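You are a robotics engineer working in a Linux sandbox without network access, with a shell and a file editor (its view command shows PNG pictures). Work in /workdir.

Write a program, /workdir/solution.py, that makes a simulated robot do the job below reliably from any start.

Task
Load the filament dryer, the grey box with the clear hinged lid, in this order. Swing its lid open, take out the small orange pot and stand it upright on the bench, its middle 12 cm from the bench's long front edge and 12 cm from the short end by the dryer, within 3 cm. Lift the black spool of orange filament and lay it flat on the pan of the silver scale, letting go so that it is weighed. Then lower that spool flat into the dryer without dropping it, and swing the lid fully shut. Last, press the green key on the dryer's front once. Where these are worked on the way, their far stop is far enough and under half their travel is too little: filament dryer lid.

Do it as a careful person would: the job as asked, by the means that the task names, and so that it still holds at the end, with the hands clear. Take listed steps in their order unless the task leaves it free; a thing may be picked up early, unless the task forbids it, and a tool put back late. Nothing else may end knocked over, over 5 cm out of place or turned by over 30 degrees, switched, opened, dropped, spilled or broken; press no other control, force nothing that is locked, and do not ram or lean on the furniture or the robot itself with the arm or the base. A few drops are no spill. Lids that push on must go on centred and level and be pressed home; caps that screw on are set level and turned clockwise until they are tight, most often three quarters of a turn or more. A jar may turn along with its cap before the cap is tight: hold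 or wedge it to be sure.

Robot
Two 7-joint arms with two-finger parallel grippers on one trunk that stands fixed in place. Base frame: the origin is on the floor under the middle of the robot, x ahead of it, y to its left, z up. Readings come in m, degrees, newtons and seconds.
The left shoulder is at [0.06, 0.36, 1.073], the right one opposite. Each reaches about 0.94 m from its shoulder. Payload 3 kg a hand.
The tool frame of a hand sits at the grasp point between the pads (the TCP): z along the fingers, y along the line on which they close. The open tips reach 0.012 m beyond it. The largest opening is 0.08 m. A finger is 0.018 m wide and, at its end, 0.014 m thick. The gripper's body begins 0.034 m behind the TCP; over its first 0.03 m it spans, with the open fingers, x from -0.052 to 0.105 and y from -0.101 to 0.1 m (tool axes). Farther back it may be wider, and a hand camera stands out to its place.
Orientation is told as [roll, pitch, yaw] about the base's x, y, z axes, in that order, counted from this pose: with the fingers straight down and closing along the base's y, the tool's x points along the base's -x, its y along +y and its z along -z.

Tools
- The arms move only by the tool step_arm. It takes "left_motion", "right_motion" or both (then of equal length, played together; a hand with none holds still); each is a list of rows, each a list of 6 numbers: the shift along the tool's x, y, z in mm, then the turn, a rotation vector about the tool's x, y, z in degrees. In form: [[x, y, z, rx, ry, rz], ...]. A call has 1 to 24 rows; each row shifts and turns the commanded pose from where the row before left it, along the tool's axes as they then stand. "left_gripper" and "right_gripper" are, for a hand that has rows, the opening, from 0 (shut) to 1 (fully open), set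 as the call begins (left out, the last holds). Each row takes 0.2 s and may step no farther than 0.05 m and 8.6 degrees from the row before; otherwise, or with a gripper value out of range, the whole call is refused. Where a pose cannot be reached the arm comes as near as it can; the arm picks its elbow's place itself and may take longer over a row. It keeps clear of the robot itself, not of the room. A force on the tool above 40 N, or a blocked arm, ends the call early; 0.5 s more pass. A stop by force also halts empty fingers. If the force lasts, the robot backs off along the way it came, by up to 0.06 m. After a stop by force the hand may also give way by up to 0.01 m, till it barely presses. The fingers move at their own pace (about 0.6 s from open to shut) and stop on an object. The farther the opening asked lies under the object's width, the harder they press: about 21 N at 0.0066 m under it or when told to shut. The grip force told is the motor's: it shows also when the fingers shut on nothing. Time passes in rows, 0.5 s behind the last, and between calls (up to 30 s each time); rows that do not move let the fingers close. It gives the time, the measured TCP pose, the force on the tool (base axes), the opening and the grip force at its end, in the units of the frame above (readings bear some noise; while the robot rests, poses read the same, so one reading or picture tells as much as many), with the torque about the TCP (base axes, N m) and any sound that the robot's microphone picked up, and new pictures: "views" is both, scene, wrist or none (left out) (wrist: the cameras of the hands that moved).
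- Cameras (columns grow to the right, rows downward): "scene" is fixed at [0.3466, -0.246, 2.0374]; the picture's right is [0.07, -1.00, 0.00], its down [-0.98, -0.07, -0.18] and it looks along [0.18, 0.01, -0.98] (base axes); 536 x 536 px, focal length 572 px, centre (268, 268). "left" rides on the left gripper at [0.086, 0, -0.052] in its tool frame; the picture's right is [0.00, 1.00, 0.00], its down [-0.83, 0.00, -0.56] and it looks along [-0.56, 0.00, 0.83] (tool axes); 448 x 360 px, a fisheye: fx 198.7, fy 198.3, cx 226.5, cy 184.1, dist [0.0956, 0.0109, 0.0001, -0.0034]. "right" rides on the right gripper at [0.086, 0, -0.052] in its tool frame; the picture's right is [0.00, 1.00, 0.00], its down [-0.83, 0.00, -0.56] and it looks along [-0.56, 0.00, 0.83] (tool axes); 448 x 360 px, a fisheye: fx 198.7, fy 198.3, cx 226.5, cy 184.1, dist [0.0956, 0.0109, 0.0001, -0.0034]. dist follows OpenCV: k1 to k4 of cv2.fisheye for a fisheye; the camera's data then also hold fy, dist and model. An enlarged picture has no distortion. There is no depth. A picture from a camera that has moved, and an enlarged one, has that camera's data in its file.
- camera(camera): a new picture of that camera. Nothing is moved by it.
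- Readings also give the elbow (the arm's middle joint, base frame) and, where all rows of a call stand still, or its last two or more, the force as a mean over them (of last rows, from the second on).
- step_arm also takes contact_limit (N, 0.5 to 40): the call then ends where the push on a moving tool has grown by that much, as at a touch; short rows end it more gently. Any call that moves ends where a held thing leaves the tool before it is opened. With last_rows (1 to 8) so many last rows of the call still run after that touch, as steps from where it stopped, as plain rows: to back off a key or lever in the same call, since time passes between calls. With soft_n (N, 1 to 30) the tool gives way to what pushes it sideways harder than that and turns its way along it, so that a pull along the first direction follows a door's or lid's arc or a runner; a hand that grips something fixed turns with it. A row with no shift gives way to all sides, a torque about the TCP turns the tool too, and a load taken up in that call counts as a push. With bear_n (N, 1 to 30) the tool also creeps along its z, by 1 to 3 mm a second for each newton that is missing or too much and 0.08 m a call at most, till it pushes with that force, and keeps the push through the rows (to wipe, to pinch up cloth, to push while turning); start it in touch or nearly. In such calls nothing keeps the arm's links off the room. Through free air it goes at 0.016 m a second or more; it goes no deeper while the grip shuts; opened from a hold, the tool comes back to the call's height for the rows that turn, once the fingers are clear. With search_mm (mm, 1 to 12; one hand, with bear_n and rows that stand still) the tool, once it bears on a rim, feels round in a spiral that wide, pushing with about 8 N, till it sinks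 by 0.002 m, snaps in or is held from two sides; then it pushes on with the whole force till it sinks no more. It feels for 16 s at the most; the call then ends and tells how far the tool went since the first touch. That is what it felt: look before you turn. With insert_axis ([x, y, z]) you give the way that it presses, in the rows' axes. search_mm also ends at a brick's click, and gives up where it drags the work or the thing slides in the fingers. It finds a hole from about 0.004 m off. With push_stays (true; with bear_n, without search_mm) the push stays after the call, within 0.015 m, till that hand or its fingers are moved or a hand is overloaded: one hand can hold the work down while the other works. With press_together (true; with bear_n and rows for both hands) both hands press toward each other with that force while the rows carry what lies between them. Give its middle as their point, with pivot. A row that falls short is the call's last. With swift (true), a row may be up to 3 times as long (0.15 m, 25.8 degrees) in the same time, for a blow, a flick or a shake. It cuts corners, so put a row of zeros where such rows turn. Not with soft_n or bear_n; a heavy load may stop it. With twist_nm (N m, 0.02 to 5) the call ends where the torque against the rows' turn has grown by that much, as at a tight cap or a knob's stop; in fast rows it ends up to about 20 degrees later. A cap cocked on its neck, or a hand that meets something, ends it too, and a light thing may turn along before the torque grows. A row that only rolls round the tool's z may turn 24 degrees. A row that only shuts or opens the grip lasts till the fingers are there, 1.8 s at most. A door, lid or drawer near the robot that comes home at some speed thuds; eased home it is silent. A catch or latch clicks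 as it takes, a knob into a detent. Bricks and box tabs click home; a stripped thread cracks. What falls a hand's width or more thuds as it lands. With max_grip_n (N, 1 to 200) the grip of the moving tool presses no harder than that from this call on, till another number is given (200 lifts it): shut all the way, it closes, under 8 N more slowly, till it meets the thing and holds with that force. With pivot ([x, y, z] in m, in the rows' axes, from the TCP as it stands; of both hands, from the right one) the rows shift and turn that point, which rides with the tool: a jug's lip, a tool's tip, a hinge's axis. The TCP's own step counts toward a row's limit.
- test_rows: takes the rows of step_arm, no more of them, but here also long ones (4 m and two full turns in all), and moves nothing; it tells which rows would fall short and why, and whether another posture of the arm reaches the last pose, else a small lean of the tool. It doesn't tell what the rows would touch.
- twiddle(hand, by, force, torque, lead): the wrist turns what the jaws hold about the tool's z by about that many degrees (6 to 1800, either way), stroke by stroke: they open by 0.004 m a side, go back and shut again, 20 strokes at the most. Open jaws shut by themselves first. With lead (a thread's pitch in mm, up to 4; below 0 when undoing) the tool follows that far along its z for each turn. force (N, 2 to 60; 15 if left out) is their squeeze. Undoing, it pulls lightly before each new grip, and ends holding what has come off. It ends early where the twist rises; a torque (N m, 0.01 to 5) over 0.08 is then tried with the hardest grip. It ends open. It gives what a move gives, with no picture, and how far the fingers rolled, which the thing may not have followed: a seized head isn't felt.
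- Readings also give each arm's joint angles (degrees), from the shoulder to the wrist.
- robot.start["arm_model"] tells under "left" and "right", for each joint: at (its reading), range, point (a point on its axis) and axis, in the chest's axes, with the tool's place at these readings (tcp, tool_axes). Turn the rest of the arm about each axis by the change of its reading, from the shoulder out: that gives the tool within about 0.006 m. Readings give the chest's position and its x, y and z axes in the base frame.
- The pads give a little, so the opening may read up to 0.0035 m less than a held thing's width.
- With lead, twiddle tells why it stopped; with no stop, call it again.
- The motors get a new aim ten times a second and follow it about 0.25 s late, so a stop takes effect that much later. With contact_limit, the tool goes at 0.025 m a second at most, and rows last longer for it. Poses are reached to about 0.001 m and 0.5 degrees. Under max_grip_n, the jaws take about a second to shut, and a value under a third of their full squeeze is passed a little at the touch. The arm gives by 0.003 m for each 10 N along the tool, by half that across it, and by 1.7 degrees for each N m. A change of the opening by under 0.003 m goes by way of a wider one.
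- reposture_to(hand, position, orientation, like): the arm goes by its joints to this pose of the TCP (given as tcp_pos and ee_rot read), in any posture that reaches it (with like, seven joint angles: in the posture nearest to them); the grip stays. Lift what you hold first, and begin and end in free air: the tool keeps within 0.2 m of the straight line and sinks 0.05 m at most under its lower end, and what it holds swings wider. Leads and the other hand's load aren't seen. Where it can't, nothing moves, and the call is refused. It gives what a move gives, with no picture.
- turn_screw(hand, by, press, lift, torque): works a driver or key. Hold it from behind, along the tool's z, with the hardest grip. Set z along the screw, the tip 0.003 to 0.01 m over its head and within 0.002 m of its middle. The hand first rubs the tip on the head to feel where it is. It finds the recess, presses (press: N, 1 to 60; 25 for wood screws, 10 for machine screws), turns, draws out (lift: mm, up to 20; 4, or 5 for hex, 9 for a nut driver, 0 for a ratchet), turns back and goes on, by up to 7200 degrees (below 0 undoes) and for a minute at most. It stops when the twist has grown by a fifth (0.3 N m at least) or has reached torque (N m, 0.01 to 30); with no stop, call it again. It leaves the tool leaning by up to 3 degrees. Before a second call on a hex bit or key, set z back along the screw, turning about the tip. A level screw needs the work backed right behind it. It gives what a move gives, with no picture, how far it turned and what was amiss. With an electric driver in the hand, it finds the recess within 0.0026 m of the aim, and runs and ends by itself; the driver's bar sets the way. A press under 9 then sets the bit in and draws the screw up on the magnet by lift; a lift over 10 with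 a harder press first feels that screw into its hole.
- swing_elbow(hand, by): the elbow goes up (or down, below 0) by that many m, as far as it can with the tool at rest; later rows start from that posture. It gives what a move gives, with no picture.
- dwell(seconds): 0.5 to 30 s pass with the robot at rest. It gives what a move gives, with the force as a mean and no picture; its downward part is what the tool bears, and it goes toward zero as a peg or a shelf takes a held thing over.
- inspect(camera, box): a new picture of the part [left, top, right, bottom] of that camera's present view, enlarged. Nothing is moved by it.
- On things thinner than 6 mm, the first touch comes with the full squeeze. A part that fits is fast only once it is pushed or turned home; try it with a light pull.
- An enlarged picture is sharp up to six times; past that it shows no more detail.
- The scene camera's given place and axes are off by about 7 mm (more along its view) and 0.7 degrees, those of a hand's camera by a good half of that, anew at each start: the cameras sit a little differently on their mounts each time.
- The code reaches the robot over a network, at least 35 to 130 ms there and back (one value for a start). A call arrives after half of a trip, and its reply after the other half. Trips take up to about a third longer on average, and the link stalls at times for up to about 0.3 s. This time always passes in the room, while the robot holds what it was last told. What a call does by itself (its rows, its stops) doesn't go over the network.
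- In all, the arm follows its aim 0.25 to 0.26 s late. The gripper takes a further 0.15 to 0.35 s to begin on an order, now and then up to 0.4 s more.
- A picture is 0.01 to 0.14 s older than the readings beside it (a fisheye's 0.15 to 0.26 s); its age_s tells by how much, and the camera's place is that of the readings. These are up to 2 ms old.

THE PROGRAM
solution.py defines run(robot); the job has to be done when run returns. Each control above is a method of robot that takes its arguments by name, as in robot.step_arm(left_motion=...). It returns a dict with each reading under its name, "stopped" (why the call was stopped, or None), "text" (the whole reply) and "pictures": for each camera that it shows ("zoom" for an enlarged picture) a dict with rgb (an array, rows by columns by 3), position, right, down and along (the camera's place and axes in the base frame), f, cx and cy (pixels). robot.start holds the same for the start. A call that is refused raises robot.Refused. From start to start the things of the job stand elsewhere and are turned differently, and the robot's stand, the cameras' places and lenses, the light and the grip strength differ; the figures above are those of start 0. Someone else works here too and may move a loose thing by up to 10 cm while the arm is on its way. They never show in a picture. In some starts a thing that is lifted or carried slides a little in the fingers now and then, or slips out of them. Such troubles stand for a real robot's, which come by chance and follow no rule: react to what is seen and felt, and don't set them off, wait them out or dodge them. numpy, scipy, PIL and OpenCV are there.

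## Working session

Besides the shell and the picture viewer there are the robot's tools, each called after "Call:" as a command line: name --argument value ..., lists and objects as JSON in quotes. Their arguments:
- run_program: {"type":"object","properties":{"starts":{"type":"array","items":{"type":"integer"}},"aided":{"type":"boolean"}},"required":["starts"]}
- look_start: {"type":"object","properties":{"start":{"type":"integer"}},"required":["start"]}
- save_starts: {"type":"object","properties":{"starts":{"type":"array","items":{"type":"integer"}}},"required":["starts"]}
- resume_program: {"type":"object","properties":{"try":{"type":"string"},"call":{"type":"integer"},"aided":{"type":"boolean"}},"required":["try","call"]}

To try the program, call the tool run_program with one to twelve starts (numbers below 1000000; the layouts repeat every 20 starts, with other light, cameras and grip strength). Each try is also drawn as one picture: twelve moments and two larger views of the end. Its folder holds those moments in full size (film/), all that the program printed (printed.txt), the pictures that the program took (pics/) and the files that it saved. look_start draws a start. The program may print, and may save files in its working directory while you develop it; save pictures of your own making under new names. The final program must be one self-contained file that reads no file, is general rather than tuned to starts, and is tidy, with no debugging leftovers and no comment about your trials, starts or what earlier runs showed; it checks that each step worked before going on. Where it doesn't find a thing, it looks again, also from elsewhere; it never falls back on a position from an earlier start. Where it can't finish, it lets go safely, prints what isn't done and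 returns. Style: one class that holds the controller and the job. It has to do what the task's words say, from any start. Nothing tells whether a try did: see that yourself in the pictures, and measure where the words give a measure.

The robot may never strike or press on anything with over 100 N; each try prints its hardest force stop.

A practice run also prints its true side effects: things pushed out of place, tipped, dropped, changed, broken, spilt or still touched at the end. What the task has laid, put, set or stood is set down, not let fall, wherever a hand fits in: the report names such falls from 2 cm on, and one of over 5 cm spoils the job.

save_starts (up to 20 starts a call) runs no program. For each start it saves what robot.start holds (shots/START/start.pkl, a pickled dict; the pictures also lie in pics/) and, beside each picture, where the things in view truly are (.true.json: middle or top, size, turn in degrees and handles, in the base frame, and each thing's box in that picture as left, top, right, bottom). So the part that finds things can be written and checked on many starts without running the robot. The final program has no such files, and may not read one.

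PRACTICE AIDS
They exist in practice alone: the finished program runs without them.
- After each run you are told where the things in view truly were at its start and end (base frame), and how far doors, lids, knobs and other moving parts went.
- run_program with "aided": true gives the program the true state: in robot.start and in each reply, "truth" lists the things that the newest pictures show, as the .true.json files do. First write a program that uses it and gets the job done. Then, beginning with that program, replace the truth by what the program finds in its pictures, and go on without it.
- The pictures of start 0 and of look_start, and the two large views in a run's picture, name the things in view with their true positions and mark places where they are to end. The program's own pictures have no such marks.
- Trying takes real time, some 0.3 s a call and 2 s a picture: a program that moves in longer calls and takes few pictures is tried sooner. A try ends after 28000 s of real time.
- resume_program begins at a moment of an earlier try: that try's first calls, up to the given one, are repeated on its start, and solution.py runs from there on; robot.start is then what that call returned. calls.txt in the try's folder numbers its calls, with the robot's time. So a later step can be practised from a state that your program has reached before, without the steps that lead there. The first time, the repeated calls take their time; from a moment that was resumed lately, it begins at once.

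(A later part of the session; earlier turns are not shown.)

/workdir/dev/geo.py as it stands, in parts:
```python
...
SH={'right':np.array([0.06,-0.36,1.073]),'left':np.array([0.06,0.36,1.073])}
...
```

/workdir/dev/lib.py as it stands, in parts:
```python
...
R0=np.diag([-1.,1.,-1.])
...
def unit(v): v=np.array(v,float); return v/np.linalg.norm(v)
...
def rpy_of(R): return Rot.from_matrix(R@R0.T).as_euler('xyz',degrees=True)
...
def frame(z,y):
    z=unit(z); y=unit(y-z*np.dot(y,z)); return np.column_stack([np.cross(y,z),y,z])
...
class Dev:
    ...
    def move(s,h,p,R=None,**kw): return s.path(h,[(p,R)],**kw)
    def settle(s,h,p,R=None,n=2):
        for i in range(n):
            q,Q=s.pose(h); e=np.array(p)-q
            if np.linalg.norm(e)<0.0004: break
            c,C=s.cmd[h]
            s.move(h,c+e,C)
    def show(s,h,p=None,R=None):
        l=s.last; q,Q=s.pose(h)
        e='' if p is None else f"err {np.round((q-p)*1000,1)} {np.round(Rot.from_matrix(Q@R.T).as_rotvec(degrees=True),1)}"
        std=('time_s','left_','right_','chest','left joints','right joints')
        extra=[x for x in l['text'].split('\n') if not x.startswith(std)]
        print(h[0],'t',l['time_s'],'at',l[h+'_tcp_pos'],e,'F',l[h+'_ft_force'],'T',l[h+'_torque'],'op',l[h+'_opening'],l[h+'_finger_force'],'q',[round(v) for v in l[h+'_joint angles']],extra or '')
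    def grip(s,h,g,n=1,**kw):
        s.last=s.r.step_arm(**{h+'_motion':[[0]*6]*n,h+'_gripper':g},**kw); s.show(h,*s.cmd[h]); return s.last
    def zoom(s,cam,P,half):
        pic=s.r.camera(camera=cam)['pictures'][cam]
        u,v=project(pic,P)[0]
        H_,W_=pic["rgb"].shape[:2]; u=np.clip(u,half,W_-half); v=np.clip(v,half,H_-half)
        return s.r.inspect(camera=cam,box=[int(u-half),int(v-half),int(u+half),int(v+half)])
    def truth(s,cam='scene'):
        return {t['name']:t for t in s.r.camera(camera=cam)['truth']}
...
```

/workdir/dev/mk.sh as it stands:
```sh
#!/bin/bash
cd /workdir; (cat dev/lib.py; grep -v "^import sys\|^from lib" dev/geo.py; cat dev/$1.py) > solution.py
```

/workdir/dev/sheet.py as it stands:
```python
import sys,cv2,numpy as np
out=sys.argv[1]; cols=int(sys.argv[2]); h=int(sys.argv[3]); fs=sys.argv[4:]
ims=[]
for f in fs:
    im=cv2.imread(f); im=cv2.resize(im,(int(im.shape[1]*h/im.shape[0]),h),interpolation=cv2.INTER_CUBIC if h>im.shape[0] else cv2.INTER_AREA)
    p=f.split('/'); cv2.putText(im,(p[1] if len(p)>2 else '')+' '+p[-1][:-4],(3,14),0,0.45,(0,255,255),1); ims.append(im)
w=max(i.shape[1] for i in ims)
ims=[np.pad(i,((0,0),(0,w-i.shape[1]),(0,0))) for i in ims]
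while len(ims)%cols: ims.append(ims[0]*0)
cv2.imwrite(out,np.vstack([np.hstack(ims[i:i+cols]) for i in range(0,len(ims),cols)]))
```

View /workdir/dev/s.png

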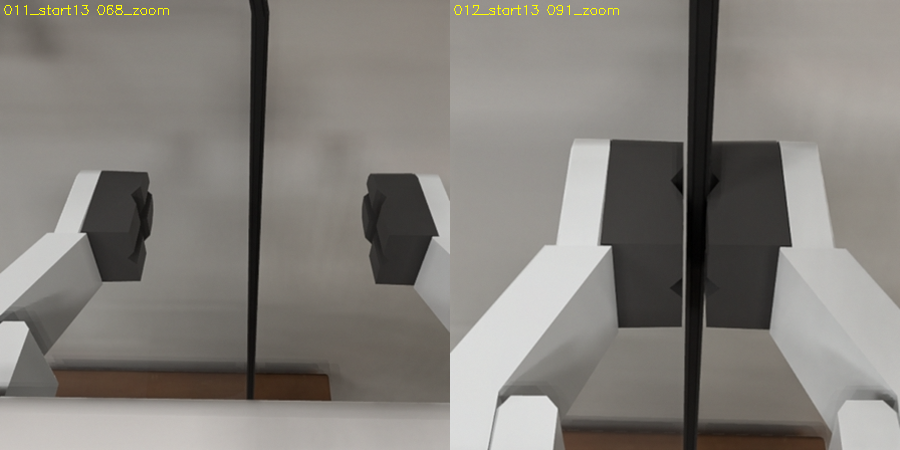

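```bash
cd /workdir; cat > dev/e12.py <<'E'
def run(robot):
    d=Dev(robot)
    T={t['name']:t for t in robot.start['truth']}
    SP='part-used orange filament spool'
    sp=T[SP]; c=np.array(sp['centre']); c[2]=0.825
    pan=np.array(T['kitchen scale pan']['top'])
    def st(tag): t=d.truth('left').get(SP); print(tag,t and (t['centre'],t['yaw'],t['tilt'],t['foot_top_z']))
    def gp(c,h,side):
        e=unit((c-SH[h])*[1,1,0]); return c-0.064*e,frame(-Z,side*e)
    p,R=gp(c,'left',-1); print(rpy_of(R))
    d.move('left',p+[0,0,0.04],R,grip=1); d.settle('left',p+[0,0,0.04])
    d.zoom('left',c,100)
    q,_=d.cmd['left']
    d.move('left',q+[0,0,-0.041],contact_limit=5,step=0.005)
    d.grip('left',0)
    d.zoom('left',c,100)
    q,_=d.cmd['left']
    d.move('left',q+[0,0,0.04],step=0.01,hold=3); st('up')
    for i in range(2): d.last=robot.dwell(seconds=15); d.show('left'); st('wait')
    d.zoom('left',c+[0,0,0.04],100)
    p2,R2=gp(pan+[0,0,0.065],'left',-1)
    d.move('left',p2+[0,0,0.03],R2,step=0.02,hold=3); st('over')
    d.move('left',p2+[0,0,-0.01],R2,step=0.005,contact_limit=4); st('down')
    d.grip('left',0,3)
    d.grip('left',1,3)
    q,_=d.cmd['left']
    d.move('left',q+[0,0,0.1],step=0.01,hold=3); st('left')
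    d.zoom('left',pan,100)
    d.move('left',[0.4,0.45,1.15],R0)
    d.zoom('scene',pan,60)
E
dev/mk.sh e12
```

```text
(no output)
```

Call:
run_program --starts '[13]' --aided true

```text
start 13: the program ran to its end; ended at 62 s after 30 calls; force stops 0; side effects: none; picture: runs/013_start13/film.png
truly, at the start (base frame, m): filament dryer lid middle [0.901, -0.434, 0.879], turned to -0.0 degrees (shut 0.0, open 100.0); printed desiccant pot middle [0.877, -0.41, 0.824], turned -135.0 degrees; bench front strip top [1.004, 0.552, 0.76], turned -135.0 degrees; part-used orange filament spool middle [0.604, 0.195, 0.792], turned 139.0 degrees; kitchen scale pan top [0.819, -0.041, 0.778], turned -135.0 degrees; filament dryer well top [0.905, -0.438, 0.794], turned -135.0 degrees; filament dryer key middle [0.752, -0.387, 0.823], slid to -0.0 (shut 0.0, open 0.003)
truly, at the end (base frame, m): filament dryer lid middle [0.901, -0.434, 0.879], turned to -0.0 degrees (shut 0.0, open 100.0); printed desiccant pot middle [0.877, -0.41, 0.824], turned -135.0 degrees; bench front strip top [1.004, 0.552, 0.76], turned -135.0 degrees; part-used orange filament spool middle [0.82, -0.041, 0.81], turned 128.0 degrees; kitchen scale pan top [0.819, -0.041, 0.778], turned -135.0 degrees; filament dryer well top [0.905, -0.438, 0.794], turned -135.0 degrees; filament dryer key middle [0.752, -0.387, 0.823], slid to -0.0 (shut 0.0, open 0.003)
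truly, parts that move: filament dryer lid turns from 0 (shut) to 100 (open) degrees: -0 at the start, -0 to -0 on the way, -0 at the end; filament dryer key slides from 0 (shut) to 3 (open) mm: -0 at the start, -0 to -0 on the way, -0 at the end; kitchen scale tare button slides from 0 (shut) to 2 (open) mm: -0 at the start, -0 to -0 on the way, -0 at the end

l t 4.1 at [0.5415, 0.2146, 0.8634] err [ 1.6 -1.1  3. ] [-0.2 -0.2  0.1] F [-0.5, 0.4, -0.1] T [0.0, -0.01, -0.05] op 0.08 0.1 q [20, 13, -3, 137, 2, 30, 89] 
l t 4.9 at [0.5423, 0.2133, 0.8636] err [ 1.1 -1.3  1.6] [-0.2 -0.2  0.1] F [-0.3, 0.0, 0.4] T [0.02, -0.01, 0.0] op 0.08 0.1 q [20, 13, -3, 137, 2, 30, 89] 
l t 7.4 at [0.5404, 0.2143, 0.8218] err [-0.8 -0.3  0.8] [-0.2 -0.2  0.1] F [0.7, 0.0, -0.3] T [0.0, 0.04, 0.03] op 0.08 0.0 q [20, 19, -3, 137, 3, 24, 88] 
l t 9.1 at [0.5393, 0.2141, 0.8215] err [-1.9 -0.5  0.5] [-0.2 -0.4 -0.1] F [-1.9, -0.1, 6.2] T [0.1, 0.93, -0.19] op 0.0731 28.9 q [20, 19, -3, 137, 3, 24, 88] 
l t 11.6 at [0.539, 0.2162, 0.8616] err [-2.2  1.6  0.6] [ 0.2  0.2 -0. ] F [-0.1, 0.9, -9.3] T [0.15, 0.56, 0.01] op 0.073 28.8 q [21, 13, -4, 137, 2, 30, 89] 
up ([0.599, 0.199, 0.832], 139.0, 1, [0.798, 0.866])
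l t 27.2 at [0.5391, 0.2162, 0.8617]  F [-0.8, -0.2, -9.9] T [0.18, 0.56, 0.01] op 0.073 28.9 q [21, 13, -4, 137, 2, 30, 89] 
wait ([0.599, 0.199, 0.832], 139.0, 1, [0.798, 0.866])
l t 42.8 at [0.5391, 0.2162, 0.8617]  F [-0.2, 0.0, -9.8] T [0.18, 0.55, 0.02] op 0.073 29.2 q [21, 13, -4, 137, 2, 30, 89] 
wait ([0.599, 0.199, 0.832], 139.0, 1, [0.798, 0.866])
l t 48.2 at [0.7618, -0.0119, 0.8728] err [-0.6 -0.8 -0.2] [-0.  -0.1 -0.3] F [-0.4, 0.4, -10.8] T [0.25, 0.49, -0.04] op 0.073 29.0 q [28, 63, 0, 49, 0, 68, 90] 
over ([0.817, -0.04, 0.843], 128.0, 1, [0.809, 0.877])
l t 50.8 at [0.7621, -0.0119, 0.8396] err [-0.3 -0.8  6.6] [-0.2 -0.6 -0.3] F [0.5, 0.0, -7.8] T [0.19, 0.24, 0.01] op 0.073 28.8 q [28, 65, 0, 50, 0, 64, 90] ["stopped in row 9 (left hand): the force on the tool changed by as much as was asked; the commanded pose now lies on the row's line, as far along as the tool got"]
down ([0.818, -0.04, 0.811], 128.0, 0, [0.778, 0.843])
l t 52.1 at [0.7622, -0.012, 0.8399] err [ 0.1 -0.1  0.3] [0.  0.1 0. ] F [0.0, -0.9, -7.8] T [0.16, 0.25, -0.03] op 0.073 28.7 q [28, 65, 0, 50, 0, 65, 90] 
l t 54.4 at [0.7622, -0.0119, 0.8387] err [ 0.1  0.  -0.9] [0.1 0.5 0. ] F [-0.6, 0.5, -0.7] T [-0.01, -0.01, 0.0] op 0.0802 0.1 q [28, 66, 0, 48, 0, 66, 90] 
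l t 57.5 at [0.7617, -0.0106, 0.9395] err [-0.4  1.3 -0.1] [0.1 0.5 0. ] F [0.3, -0.4, 0.3] T [-0.01, 0.02, 0.03] op 0.0802 0.1 q [28, 59, 0, 46, 0, 75, 90] 
left ([0.82, -0.041, 0.81], 128.0, 0, [0.778, 0.843])
l t 61.7 at [0.4047, 0.4484, 1.1559] err [ 4.7 -1.6  5.9] [0.1 0.8 0.1] F [0.3, -0.2, 0.3] T [-0.01, 0.04, 0.0] op 0.0802 0.0 q [6, -38, -16, 140, -10, 78, -4]
```

```bash
cd /workdir; cut -c1-330 runs/013_start13/printed.txt | head -12; python3 dev/sheet.py dev/s.png 5 360 runs/013_start13/pics/*zoom*.png
```

```text
[ 0.     0.    73.127]
l t 3.4 at [0.5456, 0.2115, 0.8696] err [ 2.8 -2.1  4.6] [-0.2 -0.1  0.2] F [0.3, -0.5, 1.3] T [0.04, -0.05, 0.01] op 0.08 0.1 q [20, 13, -3, 136, 2, 31, 89] 
l t 4.1 at [0.5415, 0.2146, 0.8634] err [ 1.6 -1.1  3. ] [-0.2 -0.2  0.1] F [-0.5, 0.4, -0.1] T [0.0, -0.01, -0.05] op 0.08 0.1 q [20, 13, -3, 137, 2, 30, 89] 
l t 4.9 at [0.5423, 0.2133, 0.8636] err [ 1.1 -1.3  1.6] [-0.2 -0.2  0.1] F [-0.3, 0.0, 0.4] T [0.02, -0.01, 0.0] op 0.08 0.1 q [20, 13, -3, 137, 2, 30, 89] 
l t 7.4 at [0.5404, 0.2143, 0.8218] err [-0.8 -0.3  0.8] [-0.2 -0.2  0.1] F [0.7, 0.0, -0.3] T [0.0, 0.04, 0.03] op 0.08 0.0 q [20, 19, -3, 137, 3, 24, 88] 
l t 9.1 at [0.5393, 0.2141, 0.8215] err [-1.9 -0.5  0.5] [-0.2 -0.4 -0.1] F [-1.9, -0.1, 6.2] T [0.1, 0.93, -0.19] op 0.0731 28.9 q [20, 19, -3, 137, 3, 24, 88] 
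l t 11.6 at [0.539, 0.2162, 0.8616] err [-2.2  1.6  0.6] [ 0.2  0.2 -0. ] F [-0.1, 0.9, -9.3] T [0.15, 0.56, 0.01] op 0.073 28.8 q [21, 13, -4, 137, 2, 30, 89] 
up ([0.599, 0.199, 0.832], 139.0, 1, [0.798, 0.866])
l t 27.2 at [0.5391, 0.2162, 0.8617]  F [-0.8, -0.2, -9.9] T [0.18, 0.56, 0.01] op 0.073 28.9 q [21, 13, -4, 137, 2, 30, 89] 
wait ([0.599, 0.199, 0.832], 139.0, 1, [0.798, 0.866])
l t 42.8 at [0.5391, 0.2162, 0.8617]  F [-0.2, 0.0, -9.8] T [0.18, 0.55, 0.02] op 0.073 29.2 q [21, 13, -4, 137, 2, 30, 89] 
wait ([0.599, 0.199, 0.832], 139.0, 1, [0.798, 0.866])
```

View /workdir/dev/s.png

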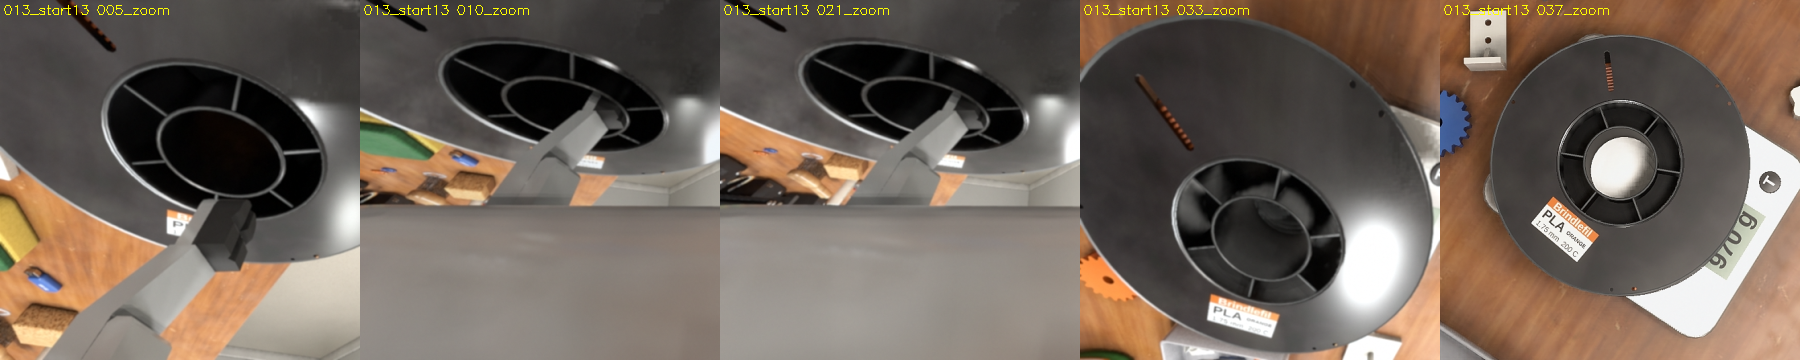

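```bash
mkdir -p /workdir/src; cd /workdir/src; cat > a_head.py <<'E'
"""Load the filament dryer: open it, take the pot out, weigh the spool, put it in, shut it, switch it on."""
import cv2
import numpy as np
from scipy.optimize import least_squares
from scipy.spatial.transform import Rotation

X, Y, UP = np.eye(3)
FINGERS_DOWN = np.diag([-1.0, 1.0, -1.0])

# The robot.
FULL_OPENING = 0.08
TIP = 0.012                                   # fingertips beyond the TCP
WRIST_REACH, WRIST_BACK, WRIST_SIDE = 0.719, 0.207, 0.088
CAMERA_AT = np.array([0.086, 0.0, -0.052])    # hand camera in the tool frame
CAMERA_SLANT = 34.0                           # between its view and the fingers

# The dryer. Its frame lies on the bench under the middle of the well: x along the
# hinge to the left, y to the front. The lid's frame lies on the hinge, turning with it.
HINGE = np.array([0.0, -0.128, 0.106])
WELL_FLOOR, WELL_RIM = 0.034, 0.106
KEY = np.array([-0.072, 0.144, 0.066])
LID_SKIRT = -0.1235                           # x of the lid's right-hand skirt
LID_UPRIGHT = 84.0                            # here the hinge's friction holds the lid

# The other things.
POT_RADIUS, POT_HEIGHT = 0.035, 0.06
POT_FROM_EDGES = 0.12
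SPOOL_RADIUS, SPOOL_HEIGHT, SPOOL_BORE = 0.1, 0.065, 0.0275
SPOOL_HOLD = (SPOOL_RADIUS + SPOOL_BORE) / 2  # TCP from its axis, one finger in the bore
PAN_HEIGHT = 0.018


class Trouble(Exception):
    """A step did not work."""


def unit(vector):
    return np.asarray(vector, float) / np.linalg.norm(vector)


def turn(axis, degrees):
    return Rotation.from_rotvec(unit(axis) * np.radians(degrees)).as_matrix()


def heading(degrees):
    return turn(UP, degrees) @ X


def bearing(vector):
    return np.degrees(np.arctan2(vector[1], vector[0]))


def level(vector):
    return np.array([vector[0], vector[1], 0.0])


def tool_axes(fingers, camera_side):
    """Axes of a tool whose fingers point one way, with its camera toward the other."""
    z = unit(fingers)
    x = unit(camera_side - z * (camera_side @ z))
    return np.column_stack([x, np.cross(z, x), z])


def between(keys, counts):
    """Evenly spaced steps through a list of tuples, the first tuple left out."""
    keys = np.array(keys, float)
    return [a + (b - a) * (i + 1) / n for a, b, n in zip(keys, keys[1:], counts) for i in range(n)]


E
cat > b_ctrl.py <<'E'
class DryerLoader:
    def __init__(self, robot):
        self.robot = robot
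        self.now = robot.start
        self.aim = {hand: self.pose(hand) for hand in ("left", "right")}
        self.shoulder = {hand: np.add(robot.start["chest position"], model["point"][1])
                         for hand, model in robot.start["arm_model"].items()}
        self.mount_error = {hand: np.zeros(6) for hand in self.aim}
        self.bench_z = self.corner = self.dryer = self.pan = self.spool = None
        self.lid_angle = 0.0

    # ------------------------------------------------------------------ moving

    def pose(self, hand):
        axes = Rotation.from_euler("xyz", self.now[hand + "_ee_rot"], degrees=True).as_matrix()
        return np.array(self.now[hand + "_tcp_pos"], float), axes @ FINGERS_DOWN

    def opening(self, hand):
        return self.now[hand + "_opening"]

    def spare_reach(self, hand, position, axes):
        """How much farther the arm could stretch at this pose."""
        offset = position - WRIST_BACK * axes[:, 2] - self.shoulder[hand]
        along = offset @ axes[:, 2]
        across = np.linalg.norm(offset - along * axes[:, 2])
        return WRIST_REACH - np.hypot(along, across - WRIST_SIDE)

    @staticmethod
    def steps(start, poses, stride, spin, least=1):
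        """The poses that lead from start through the given ones in short steps."""
        result = []
        for position, axes in poses:
            shift = position - start[0]
            twist = Rotation.from_matrix(start[1].T @ axes).as_rotvec()
            n = int(np.ceil(max(np.linalg.norm(shift) / stride, np.degrees(np.linalg.norm(twist)) / spin, least)))
            result += [(start[0] + shift * i / n, start[1] @ Rotation.from_rotvec(twist * i / n).as_matrix())
                       for i in range(1, n + 1)]
            start = position, axes
        return result

    @staticmethod
    def rows(start, steps):
        return [[float(v) for v in (*(a[1].T @ (b[0] - a[0]) * 1000),
                                    *Rotation.from_matrix(a[1].T @ b[1]).as_rotvec(degrees=True))]
                for a, b in zip([start] + steps, steps)]

    def play(self, plans, **options):
        """Run equally long lists of steps, one for each hand. Tells whether all of them ran."""
        for first in range(0, len(next(iter(plans.values()))), 24):
            parts = {hand: steps[first:first + 24] for hand, steps in plans.items()}
            motions = {hand + "_motion": self.rows(self.aim[hand], part) for hand, part in parts.items()}
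            self.now = self.robot.step_arm(**motions, **options)
            short = "out of reach" in self.now["text"]
            if self.now["stopped"] or short:
                for hand, part in parts.items():
                    self.aim[hand] = self.nearest_step(hand, part)
                return False
            for hand, part in parts.items():
                self.aim[hand] = part[-1]
        return True

    def nearest_step(self, hand, steps):
        """Where the commanded pose lies after a call that ended early."""
        position, axes = self.pose(hand)
        if "row's line" not in self.now["text"]:
            return position, axes
        fine = self.steps(self.aim[hand], steps, 0.0005, 0.2)
        return min(fine, key=lambda step: np.linalg.norm(step[0] - position)
                   + 0.05 * np.linalg.norm(step[1] - axes))

    def try_move(self, hand, *poses, stride=0.04, spin=7.0, opening=None, rest=0, guard=None, **options):
        """Move through the poses; with a guard, stop at a touch of that many newtons."""
        steps = self.steps(self.aim[hand], poses, stride, spin)
        if opening is not None:
            options[hand + "_gripper"] = opening / FULL_OPENING
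        if guard:
            options["contact_limit"] = guard
        return self.play({hand: steps + steps[-1:] * rest}, **options)

    def move(self, hand, *poses, **options):
        if not self.try_move(hand, *poses, **options):
            raise Trouble(f"the {hand} hand was stopped ({self.now['stopped'] or 'out of reach'})")

    def move_both(self, poses, rest=0):
        n = max(len(self.steps(self.aim[hand], [pose], 0.04, 7.0)) for hand, pose in poses.items())
        plans = {hand: self.steps(self.aim[hand], [pose], 0.05, 8.0, n) + [pose] * rest
                 for hand, pose in poses.items()}
        if not self.play(plans):
            raise Trouble(f"the hands were stopped ({self.now['stopped'] or 'out of reach'})")

    def shifted(self, hand, shift):
        return self.aim[hand][0] + shift, self.aim[hand][1]

    def settle(self, hand):
        """In free air, take out what is left between the measured and the wanted pose."""
        wanted = self.aim[hand]
        for _ in range(3):
            measured = self.pose(hand)
            if np.linalg.norm(measured[0] - wanted[0]) < 0.0008:
                break
            self.aim[hand] = measured
            self.move(hand, wanted, rest=1)

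    def set_fingers(self, hand, opening, force=200):
        self.try_move(hand, self.aim[hand], opening=opening, rest=3, max_grip_n=force)
        return self.opening(hand)

    def travel(self, hand, pose, **options):
        """Bring an empty hand to a pose, passing well above what stands on the bench."""
        height = self.bench_z + 0.22
        start = self.aim[hand]
        self.move(hand, (start[0] + UP * max(0.0, height - start[0][2]), start[1]),
                  *self.swing_round(hand, start, pose, height), pose, **options)

    def swing_round(self, hand, start, end, height):
        """Poses from start to end, no lower than height, that roll the wrist the way its joint allows."""
        rolls = [self.wrist_roll(hand, pose) for pose in (start, end)]
        leans = [Rotation.from_matrix(pose[1] @ self.upright_axes(hand, pose[0], roll).T).as_rotvec()
                 for pose, roll in zip((start, end), rolls)]
        ends = [pose[0] + UP * max(0.0, height - pose[0][2]) for pose in (start, end)]
        n = int(np.ceil(max(abs(rolls[1] - rolls[0]) / 14, np.linalg.norm(ends[1] - ends[0]) / 0.08, 1)))
        poses = []
        for t in np.linspace(0, 1, n + 1)[1:]:
            position, roll, lean = ((1 - t) * a + t * b for a, b in (ends, rolls, leans))
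            poses.append((position, Rotation.from_rotvec(lean).as_matrix() @ self.upright_axes(hand, position, roll)))
        return poses

    def upright_axes(self, hand, position, roll):
        """Fingers down; at roll 0 the camera is on the shoulder's side, at 180 on the far side."""
        side = 1 if hand == "right" else -1
        return turn(UP, bearing(position - self.shoulder[hand]) + side * roll) @ FINGERS_DOWN

    def wrist_roll(self, hand, pose):
        quaternion = Rotation.from_matrix(pose[1] @ self.upright_axes(hand, pose[0], 0).T).as_quat()
        roll = 2 * np.degrees(np.arctan2(quaternion[2], quaternion[3])) * (1 if hand == "right" else -1)
        return (roll + 110) % 360 - 110

    def leaning_pose(self, hand, position, roll, lean):
        """The fingers lean away from the shoulder by so many degrees."""
        outward = level(position - self.shoulder[hand])
        return position, turn(np.cross(outward, UP), lean) @ self.upright_axes(hand, position, roll)

    def park(self, hand):
        side = np.sign(self.shoulder[hand][1])
        self.travel(hand, self.leaning_pose(hand, self.shoulder[hand] + [0.42, 0.04 * side, 0.08], 120, 0))

E
cat > d_job.py <<'E'
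    # ------------------------------------------------------------------ the lid

    def on_dryer(self, point):
        return self.dryer[0] + self.dryer[1] @ point

    def lid_frame(self, angle):
        return self.on_dryer(HINGE), self.dryer[1] @ turn(X, angle)

    def prop_pose(self, angle, x, y, z, pitch, roll, opening):
        """The lower fingertip at a point of the lid's frame, pitched toward the lid's underside.

        Rolled by 90 degrees the lower finger is the left one, and the other passes beside the lid."""
        origin, lid = self.lid_frame(angle)
        axes = lid @ turn(X, -pitch) @ tool_axes(-Y, X) @ turn(UP, roll)
        return origin + lid @ [x, y, z] + axes @ [0, opening / 2, -TIP], axes

    def hook_pose(self, angle, y, z, pitch):
        """The upper fingertip at a point of the lid's frame under the middle of the handle."""
        return self.prop_pose(angle, 0, y, z, pitch, 0, -HOOK_OPENING)

    def lid_path(self):
        """The way from the shut to the upright lid, as stretches (opening, poses)."""
        def prop(opening, keys, counts, placed_for=None):
            return opening, [self.prop_pose(*key, placed_for or opening) for key in [keys[0]] + between(keys, counts)]

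        hook = [(0, 0.227, 0.017, -45), (3, 0.226, 0.022, -44), (12, 0.221, 0.0235, -35), (38, 0.216, 0.0245, 3)]
        freed = (33, 0, 0.226, 0.0105, 33, 0)
        return [
            (HOOK_OPENING, [self.hook_pose(*key) for key in hook[:1] + between(hook, [3, 4, 10])]),
            prop(0.013, [(33, 0, 0.216, 0.007, 0, 0), (33, 0, 0.223, 0.008, 10, 0),
                         (33, 0, 0.224, 0.011, 22, 0)], [3, 3]),
            prop(0.02, [(33, 0, 0.225, 0.011, 22, 0), freed], [3]),
            prop(0.05, [(30, 0, 0.218, 0.0105, 30, 0), (33, 0, 0.222, 0.0105, 33, 0),
                        (40, -0.1, 0.222, 0.0105, 33, 0), (40, -0.1, 0.222, 0.003, 33, 90),
                        (55, -0.1, 0.21, 0.005, 48, 90), (70, -0.1, 0.19, 0.008, 66, 90),
                        (LID_UPRIGHT, -0.1, 0.18, 0.01, 82, 90)], [1, 5, 14, 5, 5, 5]),
        ]

    def follow_lid(self, stretches):
        for opening, poses in stretches:
            if abs(self.opening("right") - opening) > 0.003:
                self.set_fingers("right", opening)
            self.move("right", *poses, guard=9)

    def open_lid(self):
        hover, before = self.hook_pose(0, 0.26, 0.06, -45), self.hook_pose(0, 0.242, 0.019, -45)
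        self.travel("right", hover, opening=HOOK_OPENING)
        self.settle("right")
        self.move("right", before, guard=4)
        self.settle("right")
        self.follow_lid(self.lid_path())
        self.back_off("right", 0.07)
        self.lid_angle = self.find_lid_angle()
        if self.lid_angle < 75:
            raise Trouble("the lid does not stand open")

    def shut_lid(self):
        self.find_dryer()
        opening = 0.04
        hold = lambda z: self.prop_pose(self.lid_angle, LID_SKIRT + opening / 2, 0.18, z, 86, 90, opening)
        self.travel("right", hold(-0.07), opening=opening, rest=2)
        self.lid_angle = self.find_lid_angle()
        self.move("right", hold(-0.015))
        self.settle("right")
        self.try_move("right", hold(0.009), guard=3)
        if not 0.001 < self.set_fingers("right", 0, force=5) < 0.01:
            raise Trouble("the fingers missed the lid's skirt")
        origin, hinge = self.on_dryer(HINGE), self.dryer[1][:, 0]
        position, axes = self.aim["right"]
        swings = [turn(hinge, -a) for a in np.linspace(0, self.lid_angle - 55, 12)[1:]]
        self.move("right", *[(origin + swing @ (position - origin), swing @ axes) for swing in swings], guard=9)
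        stretches = [(opening, poses[::-1]) for opening, poses in self.lid_path()[::-1]]
        stretches[0] = stretches[0][0], stretches[0][1][10:]
        self.follow_lid(stretches)
        self.move("right", self.hook_pose(0, 0.242, 0.019, -45), guard=5)
        self.move("right", self.hook_pose(0, 0.26, 0.06, -45))
        self.find_dryer()

    def back_off(self, hand, distance):
        self.move(hand, self.shifted(hand, -distance * self.aim[hand][1][:, 2]), stride=0.02, rest=2)

    # ------------------------------------------------------------------ the pot

    def pot_goal(self):
        return self.corner[0] + self.corner[1] @ [POT_FROM_EDGES, -POT_FROM_EDGES, 0]

    def stand_pot(self):
        hand, hold = "right", UP * (POT_HEIGHT - 0.008)
        foot = self.find_pot()
        grasp = self.leaning_pose(hand, foot + hold, 180, 12)
        self.travel(hand, (grasp[0] + 0.04 * UP, grasp[1]), opening=FULL_OPENING)
        self.settle(hand)
        self.move(hand, grasp, guard=4)
        if abs(self.set_fingers(hand, 0, force=12) - 2 * POT_RADIUS) > 0.008:
            raise Trouble("the fingers missed the pot")
        goal = self.pot_goal()
        high = grasp[0] + UP * (WELL_RIM - WELL_FLOOR + 0.02)
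        clear = high + self.dryer[1][:, 1] * 0.18
        self.move(hand, (high, grasp[1]), (clear, grasp[1]), stride=0.02)
        self.move(hand, self.leaning_pose(hand, goal + hold + 0.035 * UP, 180, 12), stride=0.025)
        self.settle(hand)
        self.try_move(hand, self.shifted(hand, -0.04 * UP), guard=3, stride=0.004)
        self.set_fingers(hand, FULL_OPENING)
        self.move(hand, self.shifted(hand, 0.06 * UP), stride=0.015)
        self.find_pot(goal)

    # ------------------------------------------------------------------ the spool

    def spool_grasp(self, hand, foot, direction, lean):
        """One finger in the bore, the other on the rim; direction is the bearing from the rim to the bore."""
        inward = heading(direction)
        camera_side = np.cross(inward, UP) * (1 if hand == "right" else -1)
        fingers = np.sin(np.radians(lean)) * camera_side - np.cos(np.radians(lean)) * UP
        return foot + UP * (SPOOL_HEIGHT - 0.002) - SPOOL_HOLD * inward, tool_axes(fingers, camera_side)

    def best_direction(self, hand, foot, lean, directions=None):
        if directions is None:
            directions = bearing(foot - self.shoulder[hand]) + np.arange(-70, 71, 5)
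        reach = [min(self.spare_reach(hand, *self.spool_grasp(hand, foot + UP * lift, direction, lean))
                     for lift in (0, 0.1)) for direction in directions]
        return directions[int(np.argmax(reach))], max(reach)

    def plan_carry(self, source, target, directions=None):
        """The hand, the least lean and the two directions with which both places are in reach."""
        for lean in range(0, 31, 5):
            plans = []
            for hand in self.aim:
                pick, spare_pick = self.best_direction(hand, source, lean)
                place, spare_place = self.best_direction(hand, target, lean, directions)
                plans.append((min(spare_pick, spare_place), hand, lean, pick, place))
            if max(plans)[0] > 0.006:
                return max(plans)[1:]
        raise Trouble("the spool cannot be carried there within the arms' reach")

    def carry_spool(self, target, clearance, directions=None):
        hand, lean, pick, place = self.plan_carry(self.spool, target, directions)
        self.park("left" if hand == "right" else "right")
        self.spool = self.find_spool(hand)
        hand, lean, pick, place = self.plan_carry(self.spool, target, directions)
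        grasp = self.spool_grasp(hand, self.spool, pick, lean)
        self.travel(hand, (grasp[0] + 0.035 * UP, grasp[1]), opening=FULL_OPENING)
        self.settle(hand)
        self.snap(hand)
        self.move(hand, grasp, guard=4)
        if abs(self.set_fingers(hand, 0) - (SPOOL_RADIUS - SPOOL_BORE)) > 0.004:
            raise Trouble("the fingers missed the spool")
        height = self.bench_z + clearance
        self.move(hand, self.shifted(hand, UP * (height - self.spool[2])), stride=0.01, rest=2)
        self.snap(hand)
        self.move(hand, self.spool_grasp(hand, level(target) + height * UP, place, lean), stride=0.02, spin=4, rest=2)
        self.settle(hand)
        self.snap(hand)
        self.try_move(hand, self.spool_grasp(hand, target - 0.008 * UP, place, lean), guard=6, stride=0.005)
        self.set_fingers(hand, FULL_OPENING)
        self.move(hand, self.shifted(hand, 0.04 * UP), stride=0.01)
        self.spool = target
        self.spool = self.find_spool(hand)

    def weigh_spool(self):
        self.find_scale()
        self.carry_spool(self.pan[0], 0.045)
        self.now = self.robot.dwell(seconds=2)

    def load_spool(self):
        diagonals = bearing(self.dryer[1][:, 0]) + 45 + np.add.outer(np.arange(4) * 90, np.arange(-15, 16, 5)).ravel()
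        self.carry_spool(self.on_dryer(WELL_FLOOR * UP), WELL_RIM + 0.02, diagonals)

    # ------------------------------------------------------------------ the key

    def press_key(self):
        hand, left, front = "right", *self.dryer[1].T[:2]
        axes = turn(left, -28) @ tool_axes(-UP, front)
        touch = self.on_dryer(KEY) - axes @ [0.009, 0, TIP]
        self.travel(hand, (touch + 0.03 * UP, axes), opening=0)
        self.settle(hand)
        self.try_move(hand, (touch - 0.008 * UP, axes), guard=8, stride=0.003)
        self.move(hand, self.shifted(hand, 0.04 * UP))
        self.set_fingers(hand, FULL_OPENING)
        self.find_dryer()

    def run(self):
        self.survey()
        self.park("left")
        self.find_corner()
        self.find_dryer()
        self.open_lid()
        self.stand_pot()
        self.weigh_spool()
        self.load_spool()
        self.shut_lid()
        self.press_key()
        self.park("right")


def run(robot):
    DryerLoader(robot).run()
E
sed -i 's/^LID_UPRIGHT = .*/&\nHOOK_OPENING = 0.06                           # one finger under the handle, one before the box/' a_head.py
cat > c_aided.py <<'E'
    def snap(self, hand):
        return self.robot.camera(camera=hand)

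    def look_pose(self, hand, target, distance, roll=180, lean=CAMERA_SLANT - 10):
        _, axes = self.leaning_pose(hand, target, roll, lean)
        sight = axes @ turn(Y, -(CAMERA_SLANT - 0) - 10) @ UP
        return target - distance * sight - axes @ CAMERA_AT, axes

    def zoom(self, hand, half):
        u, v = 226, 150
        return self.robot.inspect(camera=hand, box=[u - half, v - half, u + half, v + half])

    def truth(self, reply):
        self.T.update({t["name"]: t for t in reply["truth"]})

    def survey(self):
        self.T = {}
        self.truth(self.robot.start)
        self.bench_z = 0.76
        for (x, y, z), roll, lean in [((0.48, -0.22, 0.03), 30, -10), ((0.62, -0.26, 0.0), 100, 25), ((0.66, -0.2, 0.02), 170, 10)]:
            poses = {}
            for hand, side in (("left", -1), ("right", 1)):
                poses[hand] = self.leaning_pose(hand, np.array([x, side * y, self.shoulder[hand][2] + z]), roll, lean)
            self.move_both(poses, rest=3)
            for hand in poses:
                self.truth(self.snap(hand))
        self.truth(self.robot.camera(camera="scene"))
        self.spool = np.array(self.T["part-used orange filament spool"]["centre"]) * [1, 1, 0] + 0.76 * UP
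        self.dryer = np.array(self.T["filament dryer well"]["top"]) * [1, 1, 0] + 0.76 * UP, turn(UP, 45)
        self.pan = np.array(self.T["kitchen scale pan"]["top"]), turn(UP, 45)

    def find_corner(self):
        self.corner = self.on_dryer([-0.18, 0.76, 0]), turn(UP, 45)

    def find_dryer(self):
        target = self.on_dryer([0, 0.06, 0.09])
        self.travel("right", self.look_pose("right", target, 0.3, 180, 50), rest=2, opening=FULL_OPENING)
        self.truth(self.zoom("right", 125))
        t = self.T["filament dryer well"]
        self.dryer = np.array(t["top"]) * [1, 1, 0] + 0.76 * UP, turn(UP, t["yaw"] + 180)

    def find_lid_angle(self):
        self.truth(self.snap("right"))
        return self.T["filament dryer lid"]["now"]

    def find_pot(self, near=None):
        if near is None:
            near = self.on_dryer([0, 0.03, WELL_FLOOR])
        self.travel("right", self.look_pose("right", near + 0.05 * UP, 0.26, 180, 40), rest=2)
        self.truth(self.zoom("right", 125))
        return np.array(self.T["printed desiccant pot"]["centre"]) - 0.03 * UP

    def find_scale(self):
        self.travel("right", self.look_pose("right", self.pan[0], 0.3, 180, 44), rest=2)
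        self.truth(self.zoom("right", 125))
        self.pan = np.array(self.T["kitchen scale pan"]["top"]), turn(UP, 45)

    def find_spool(self, hand):
        self.travel(hand, self.look_pose(hand, self.spool + SPOOL_HEIGHT * UP, 0.26, 150, 40), rest=2)
        self.truth(self.zoom(hand, 125))
        return np.array(self.T["part-used orange filament spool"]["centre"]) - 0.0325 * UP

E
cat > z_log.py <<'E'


import sys as _sys, json as _json
class _Spy:
    def __init__(s, r): s.r = r; s.start = r.start; s.Refused = r.Refused; s.n = 0; s.f = open('log.txt', 'w'); s.truth = []
    def __getattr__(s, name):
        fn = getattr(s.r, name)
        def call(**kw):
            out = fn(**kw); s.n += 1
            f = _sys._getframe(1); st = []
            while f and f.f_code.co_name != '<module>': st.append(f.f_code.co_name); f = f.f_back
            st = [x for x in st[::-1] if x not in ('run', 'play', 'try_move', 'move', '_run_code', '_run_module_as_main')]
            line = f"{s.n} {'>'.join(st)} {name}"
            if 'time_s' in out:
                hs = [h for h in ('left', 'right') if h + '_motion' in kw] or ['right']
                h = hs[-1]
                extra = [x[:170] for x in out['text'].split('\n') if not x.startswith(('time_s', 'left_', 'right_', 'chest', 'left joints', 'right joints'))]
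                line += f" {h[0]} t={out['time_s']} p={out[h+'_tcp_pos']} F={out[h+'_ft_force']} T={out[h+'_torque']} w={out[h+'_opening']}/{out[h+'_finger_force']} q={[round(v) for v in out[h+'_joint angles']]} {extra or ''}"
            if out.get('pictures') and 'truth' in out:
                s.truth.append((s.n, st, out['truth'])); _json.dump(s.truth, open('truth.json', 'w'))
            s.f.write(line + '\n'); s.f.flush()
            return out
        return call
def run(robot):
    DryerLoader(_Spy(robot)).run()
E
cat a_head.py b_ctrl.py c_aided.py d_job.py z_log.py > ../solution.py; cd ..; python3 -c "import solution"
```

```text
(no output)
```

Call:
run_program --starts '[13]' --aided true

```text
start 13: the program ran to its end; ended at 265 s after 129 calls; force stops 0; side effects: none; picture: runs/014_start13/film.png
truly, at the start (base frame, m): filament dryer lid middle [0.901, -0.434, 0.879], turned to -0.0 degrees (shut 0.0, open 100.0); printed desiccant pot middle [0.877, -0.41, 0.824], turned -135.0 degrees; bench front strip top [1.004, 0.552, 0.76], turned -135.0 degrees; part-used orange filament spool middle [0.604, 0.195, 0.792], turned 139.0 degrees; kitchen scale pan top [0.819, -0.041, 0.778], turned -135.0 degrees; filament dryer well top [0.905, -0.438, 0.794], turned -135.0 degrees; filament dryer key middle [0.752, -0.387, 0.823], slid to -0.0 (shut 0.0, open 0.003)
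truly, at the end (base frame, m): filament dryer lid middle [0.901, -0.434, 0.879], turned to -0.0 degrees (shut 0.0, open 100.0); printed desiccant pot middle [0.41, -0.028, 0.79], turned -88.0 degrees; bench front strip top [1.004, 0.552, 0.76], turned -135.0 degrees; part-used orange filament spool middle [0.908, -0.436, 0.826], turned 90.0 degrees; kitchen scale pan top [0.819, -0.041, 0.778], turned -135.0 degrees; filament dryer well top [0.905, -0.438, 0.794], turned -135.0 degrees; filament dryer key middle [0.752, -0.387, 0.823], slid to -0.0 (shut 0.0, open 0.003); cleaning cloth middle [0.587, -0.212, 0.763], its own corners [[0.58, -0.104, 0.761], [0.575, -0.109, 0.763], [0.579, -0.111, 0.764], [0.583, -0.111, 0.766]], 27% lying open; marker pen cap middle [0.703, -0.329, 0.769], turned 51.0 degrees
truly, parts that move: filament dryer lid turns from 0 (shut) to 100 (open) degrees: -0 at the start, -0 to 84.3 on the way, -0 at the end; filament dryer key slides from 0 (shut) to 3 (open) mm: -0 at the start, -0 to 2.6 on the way, -0 at the end; kitchen scale tare button slides from 0 (shut) to 2 (open) mm: -0 at the start, -0 to -0 on the way, -0 at the end
```

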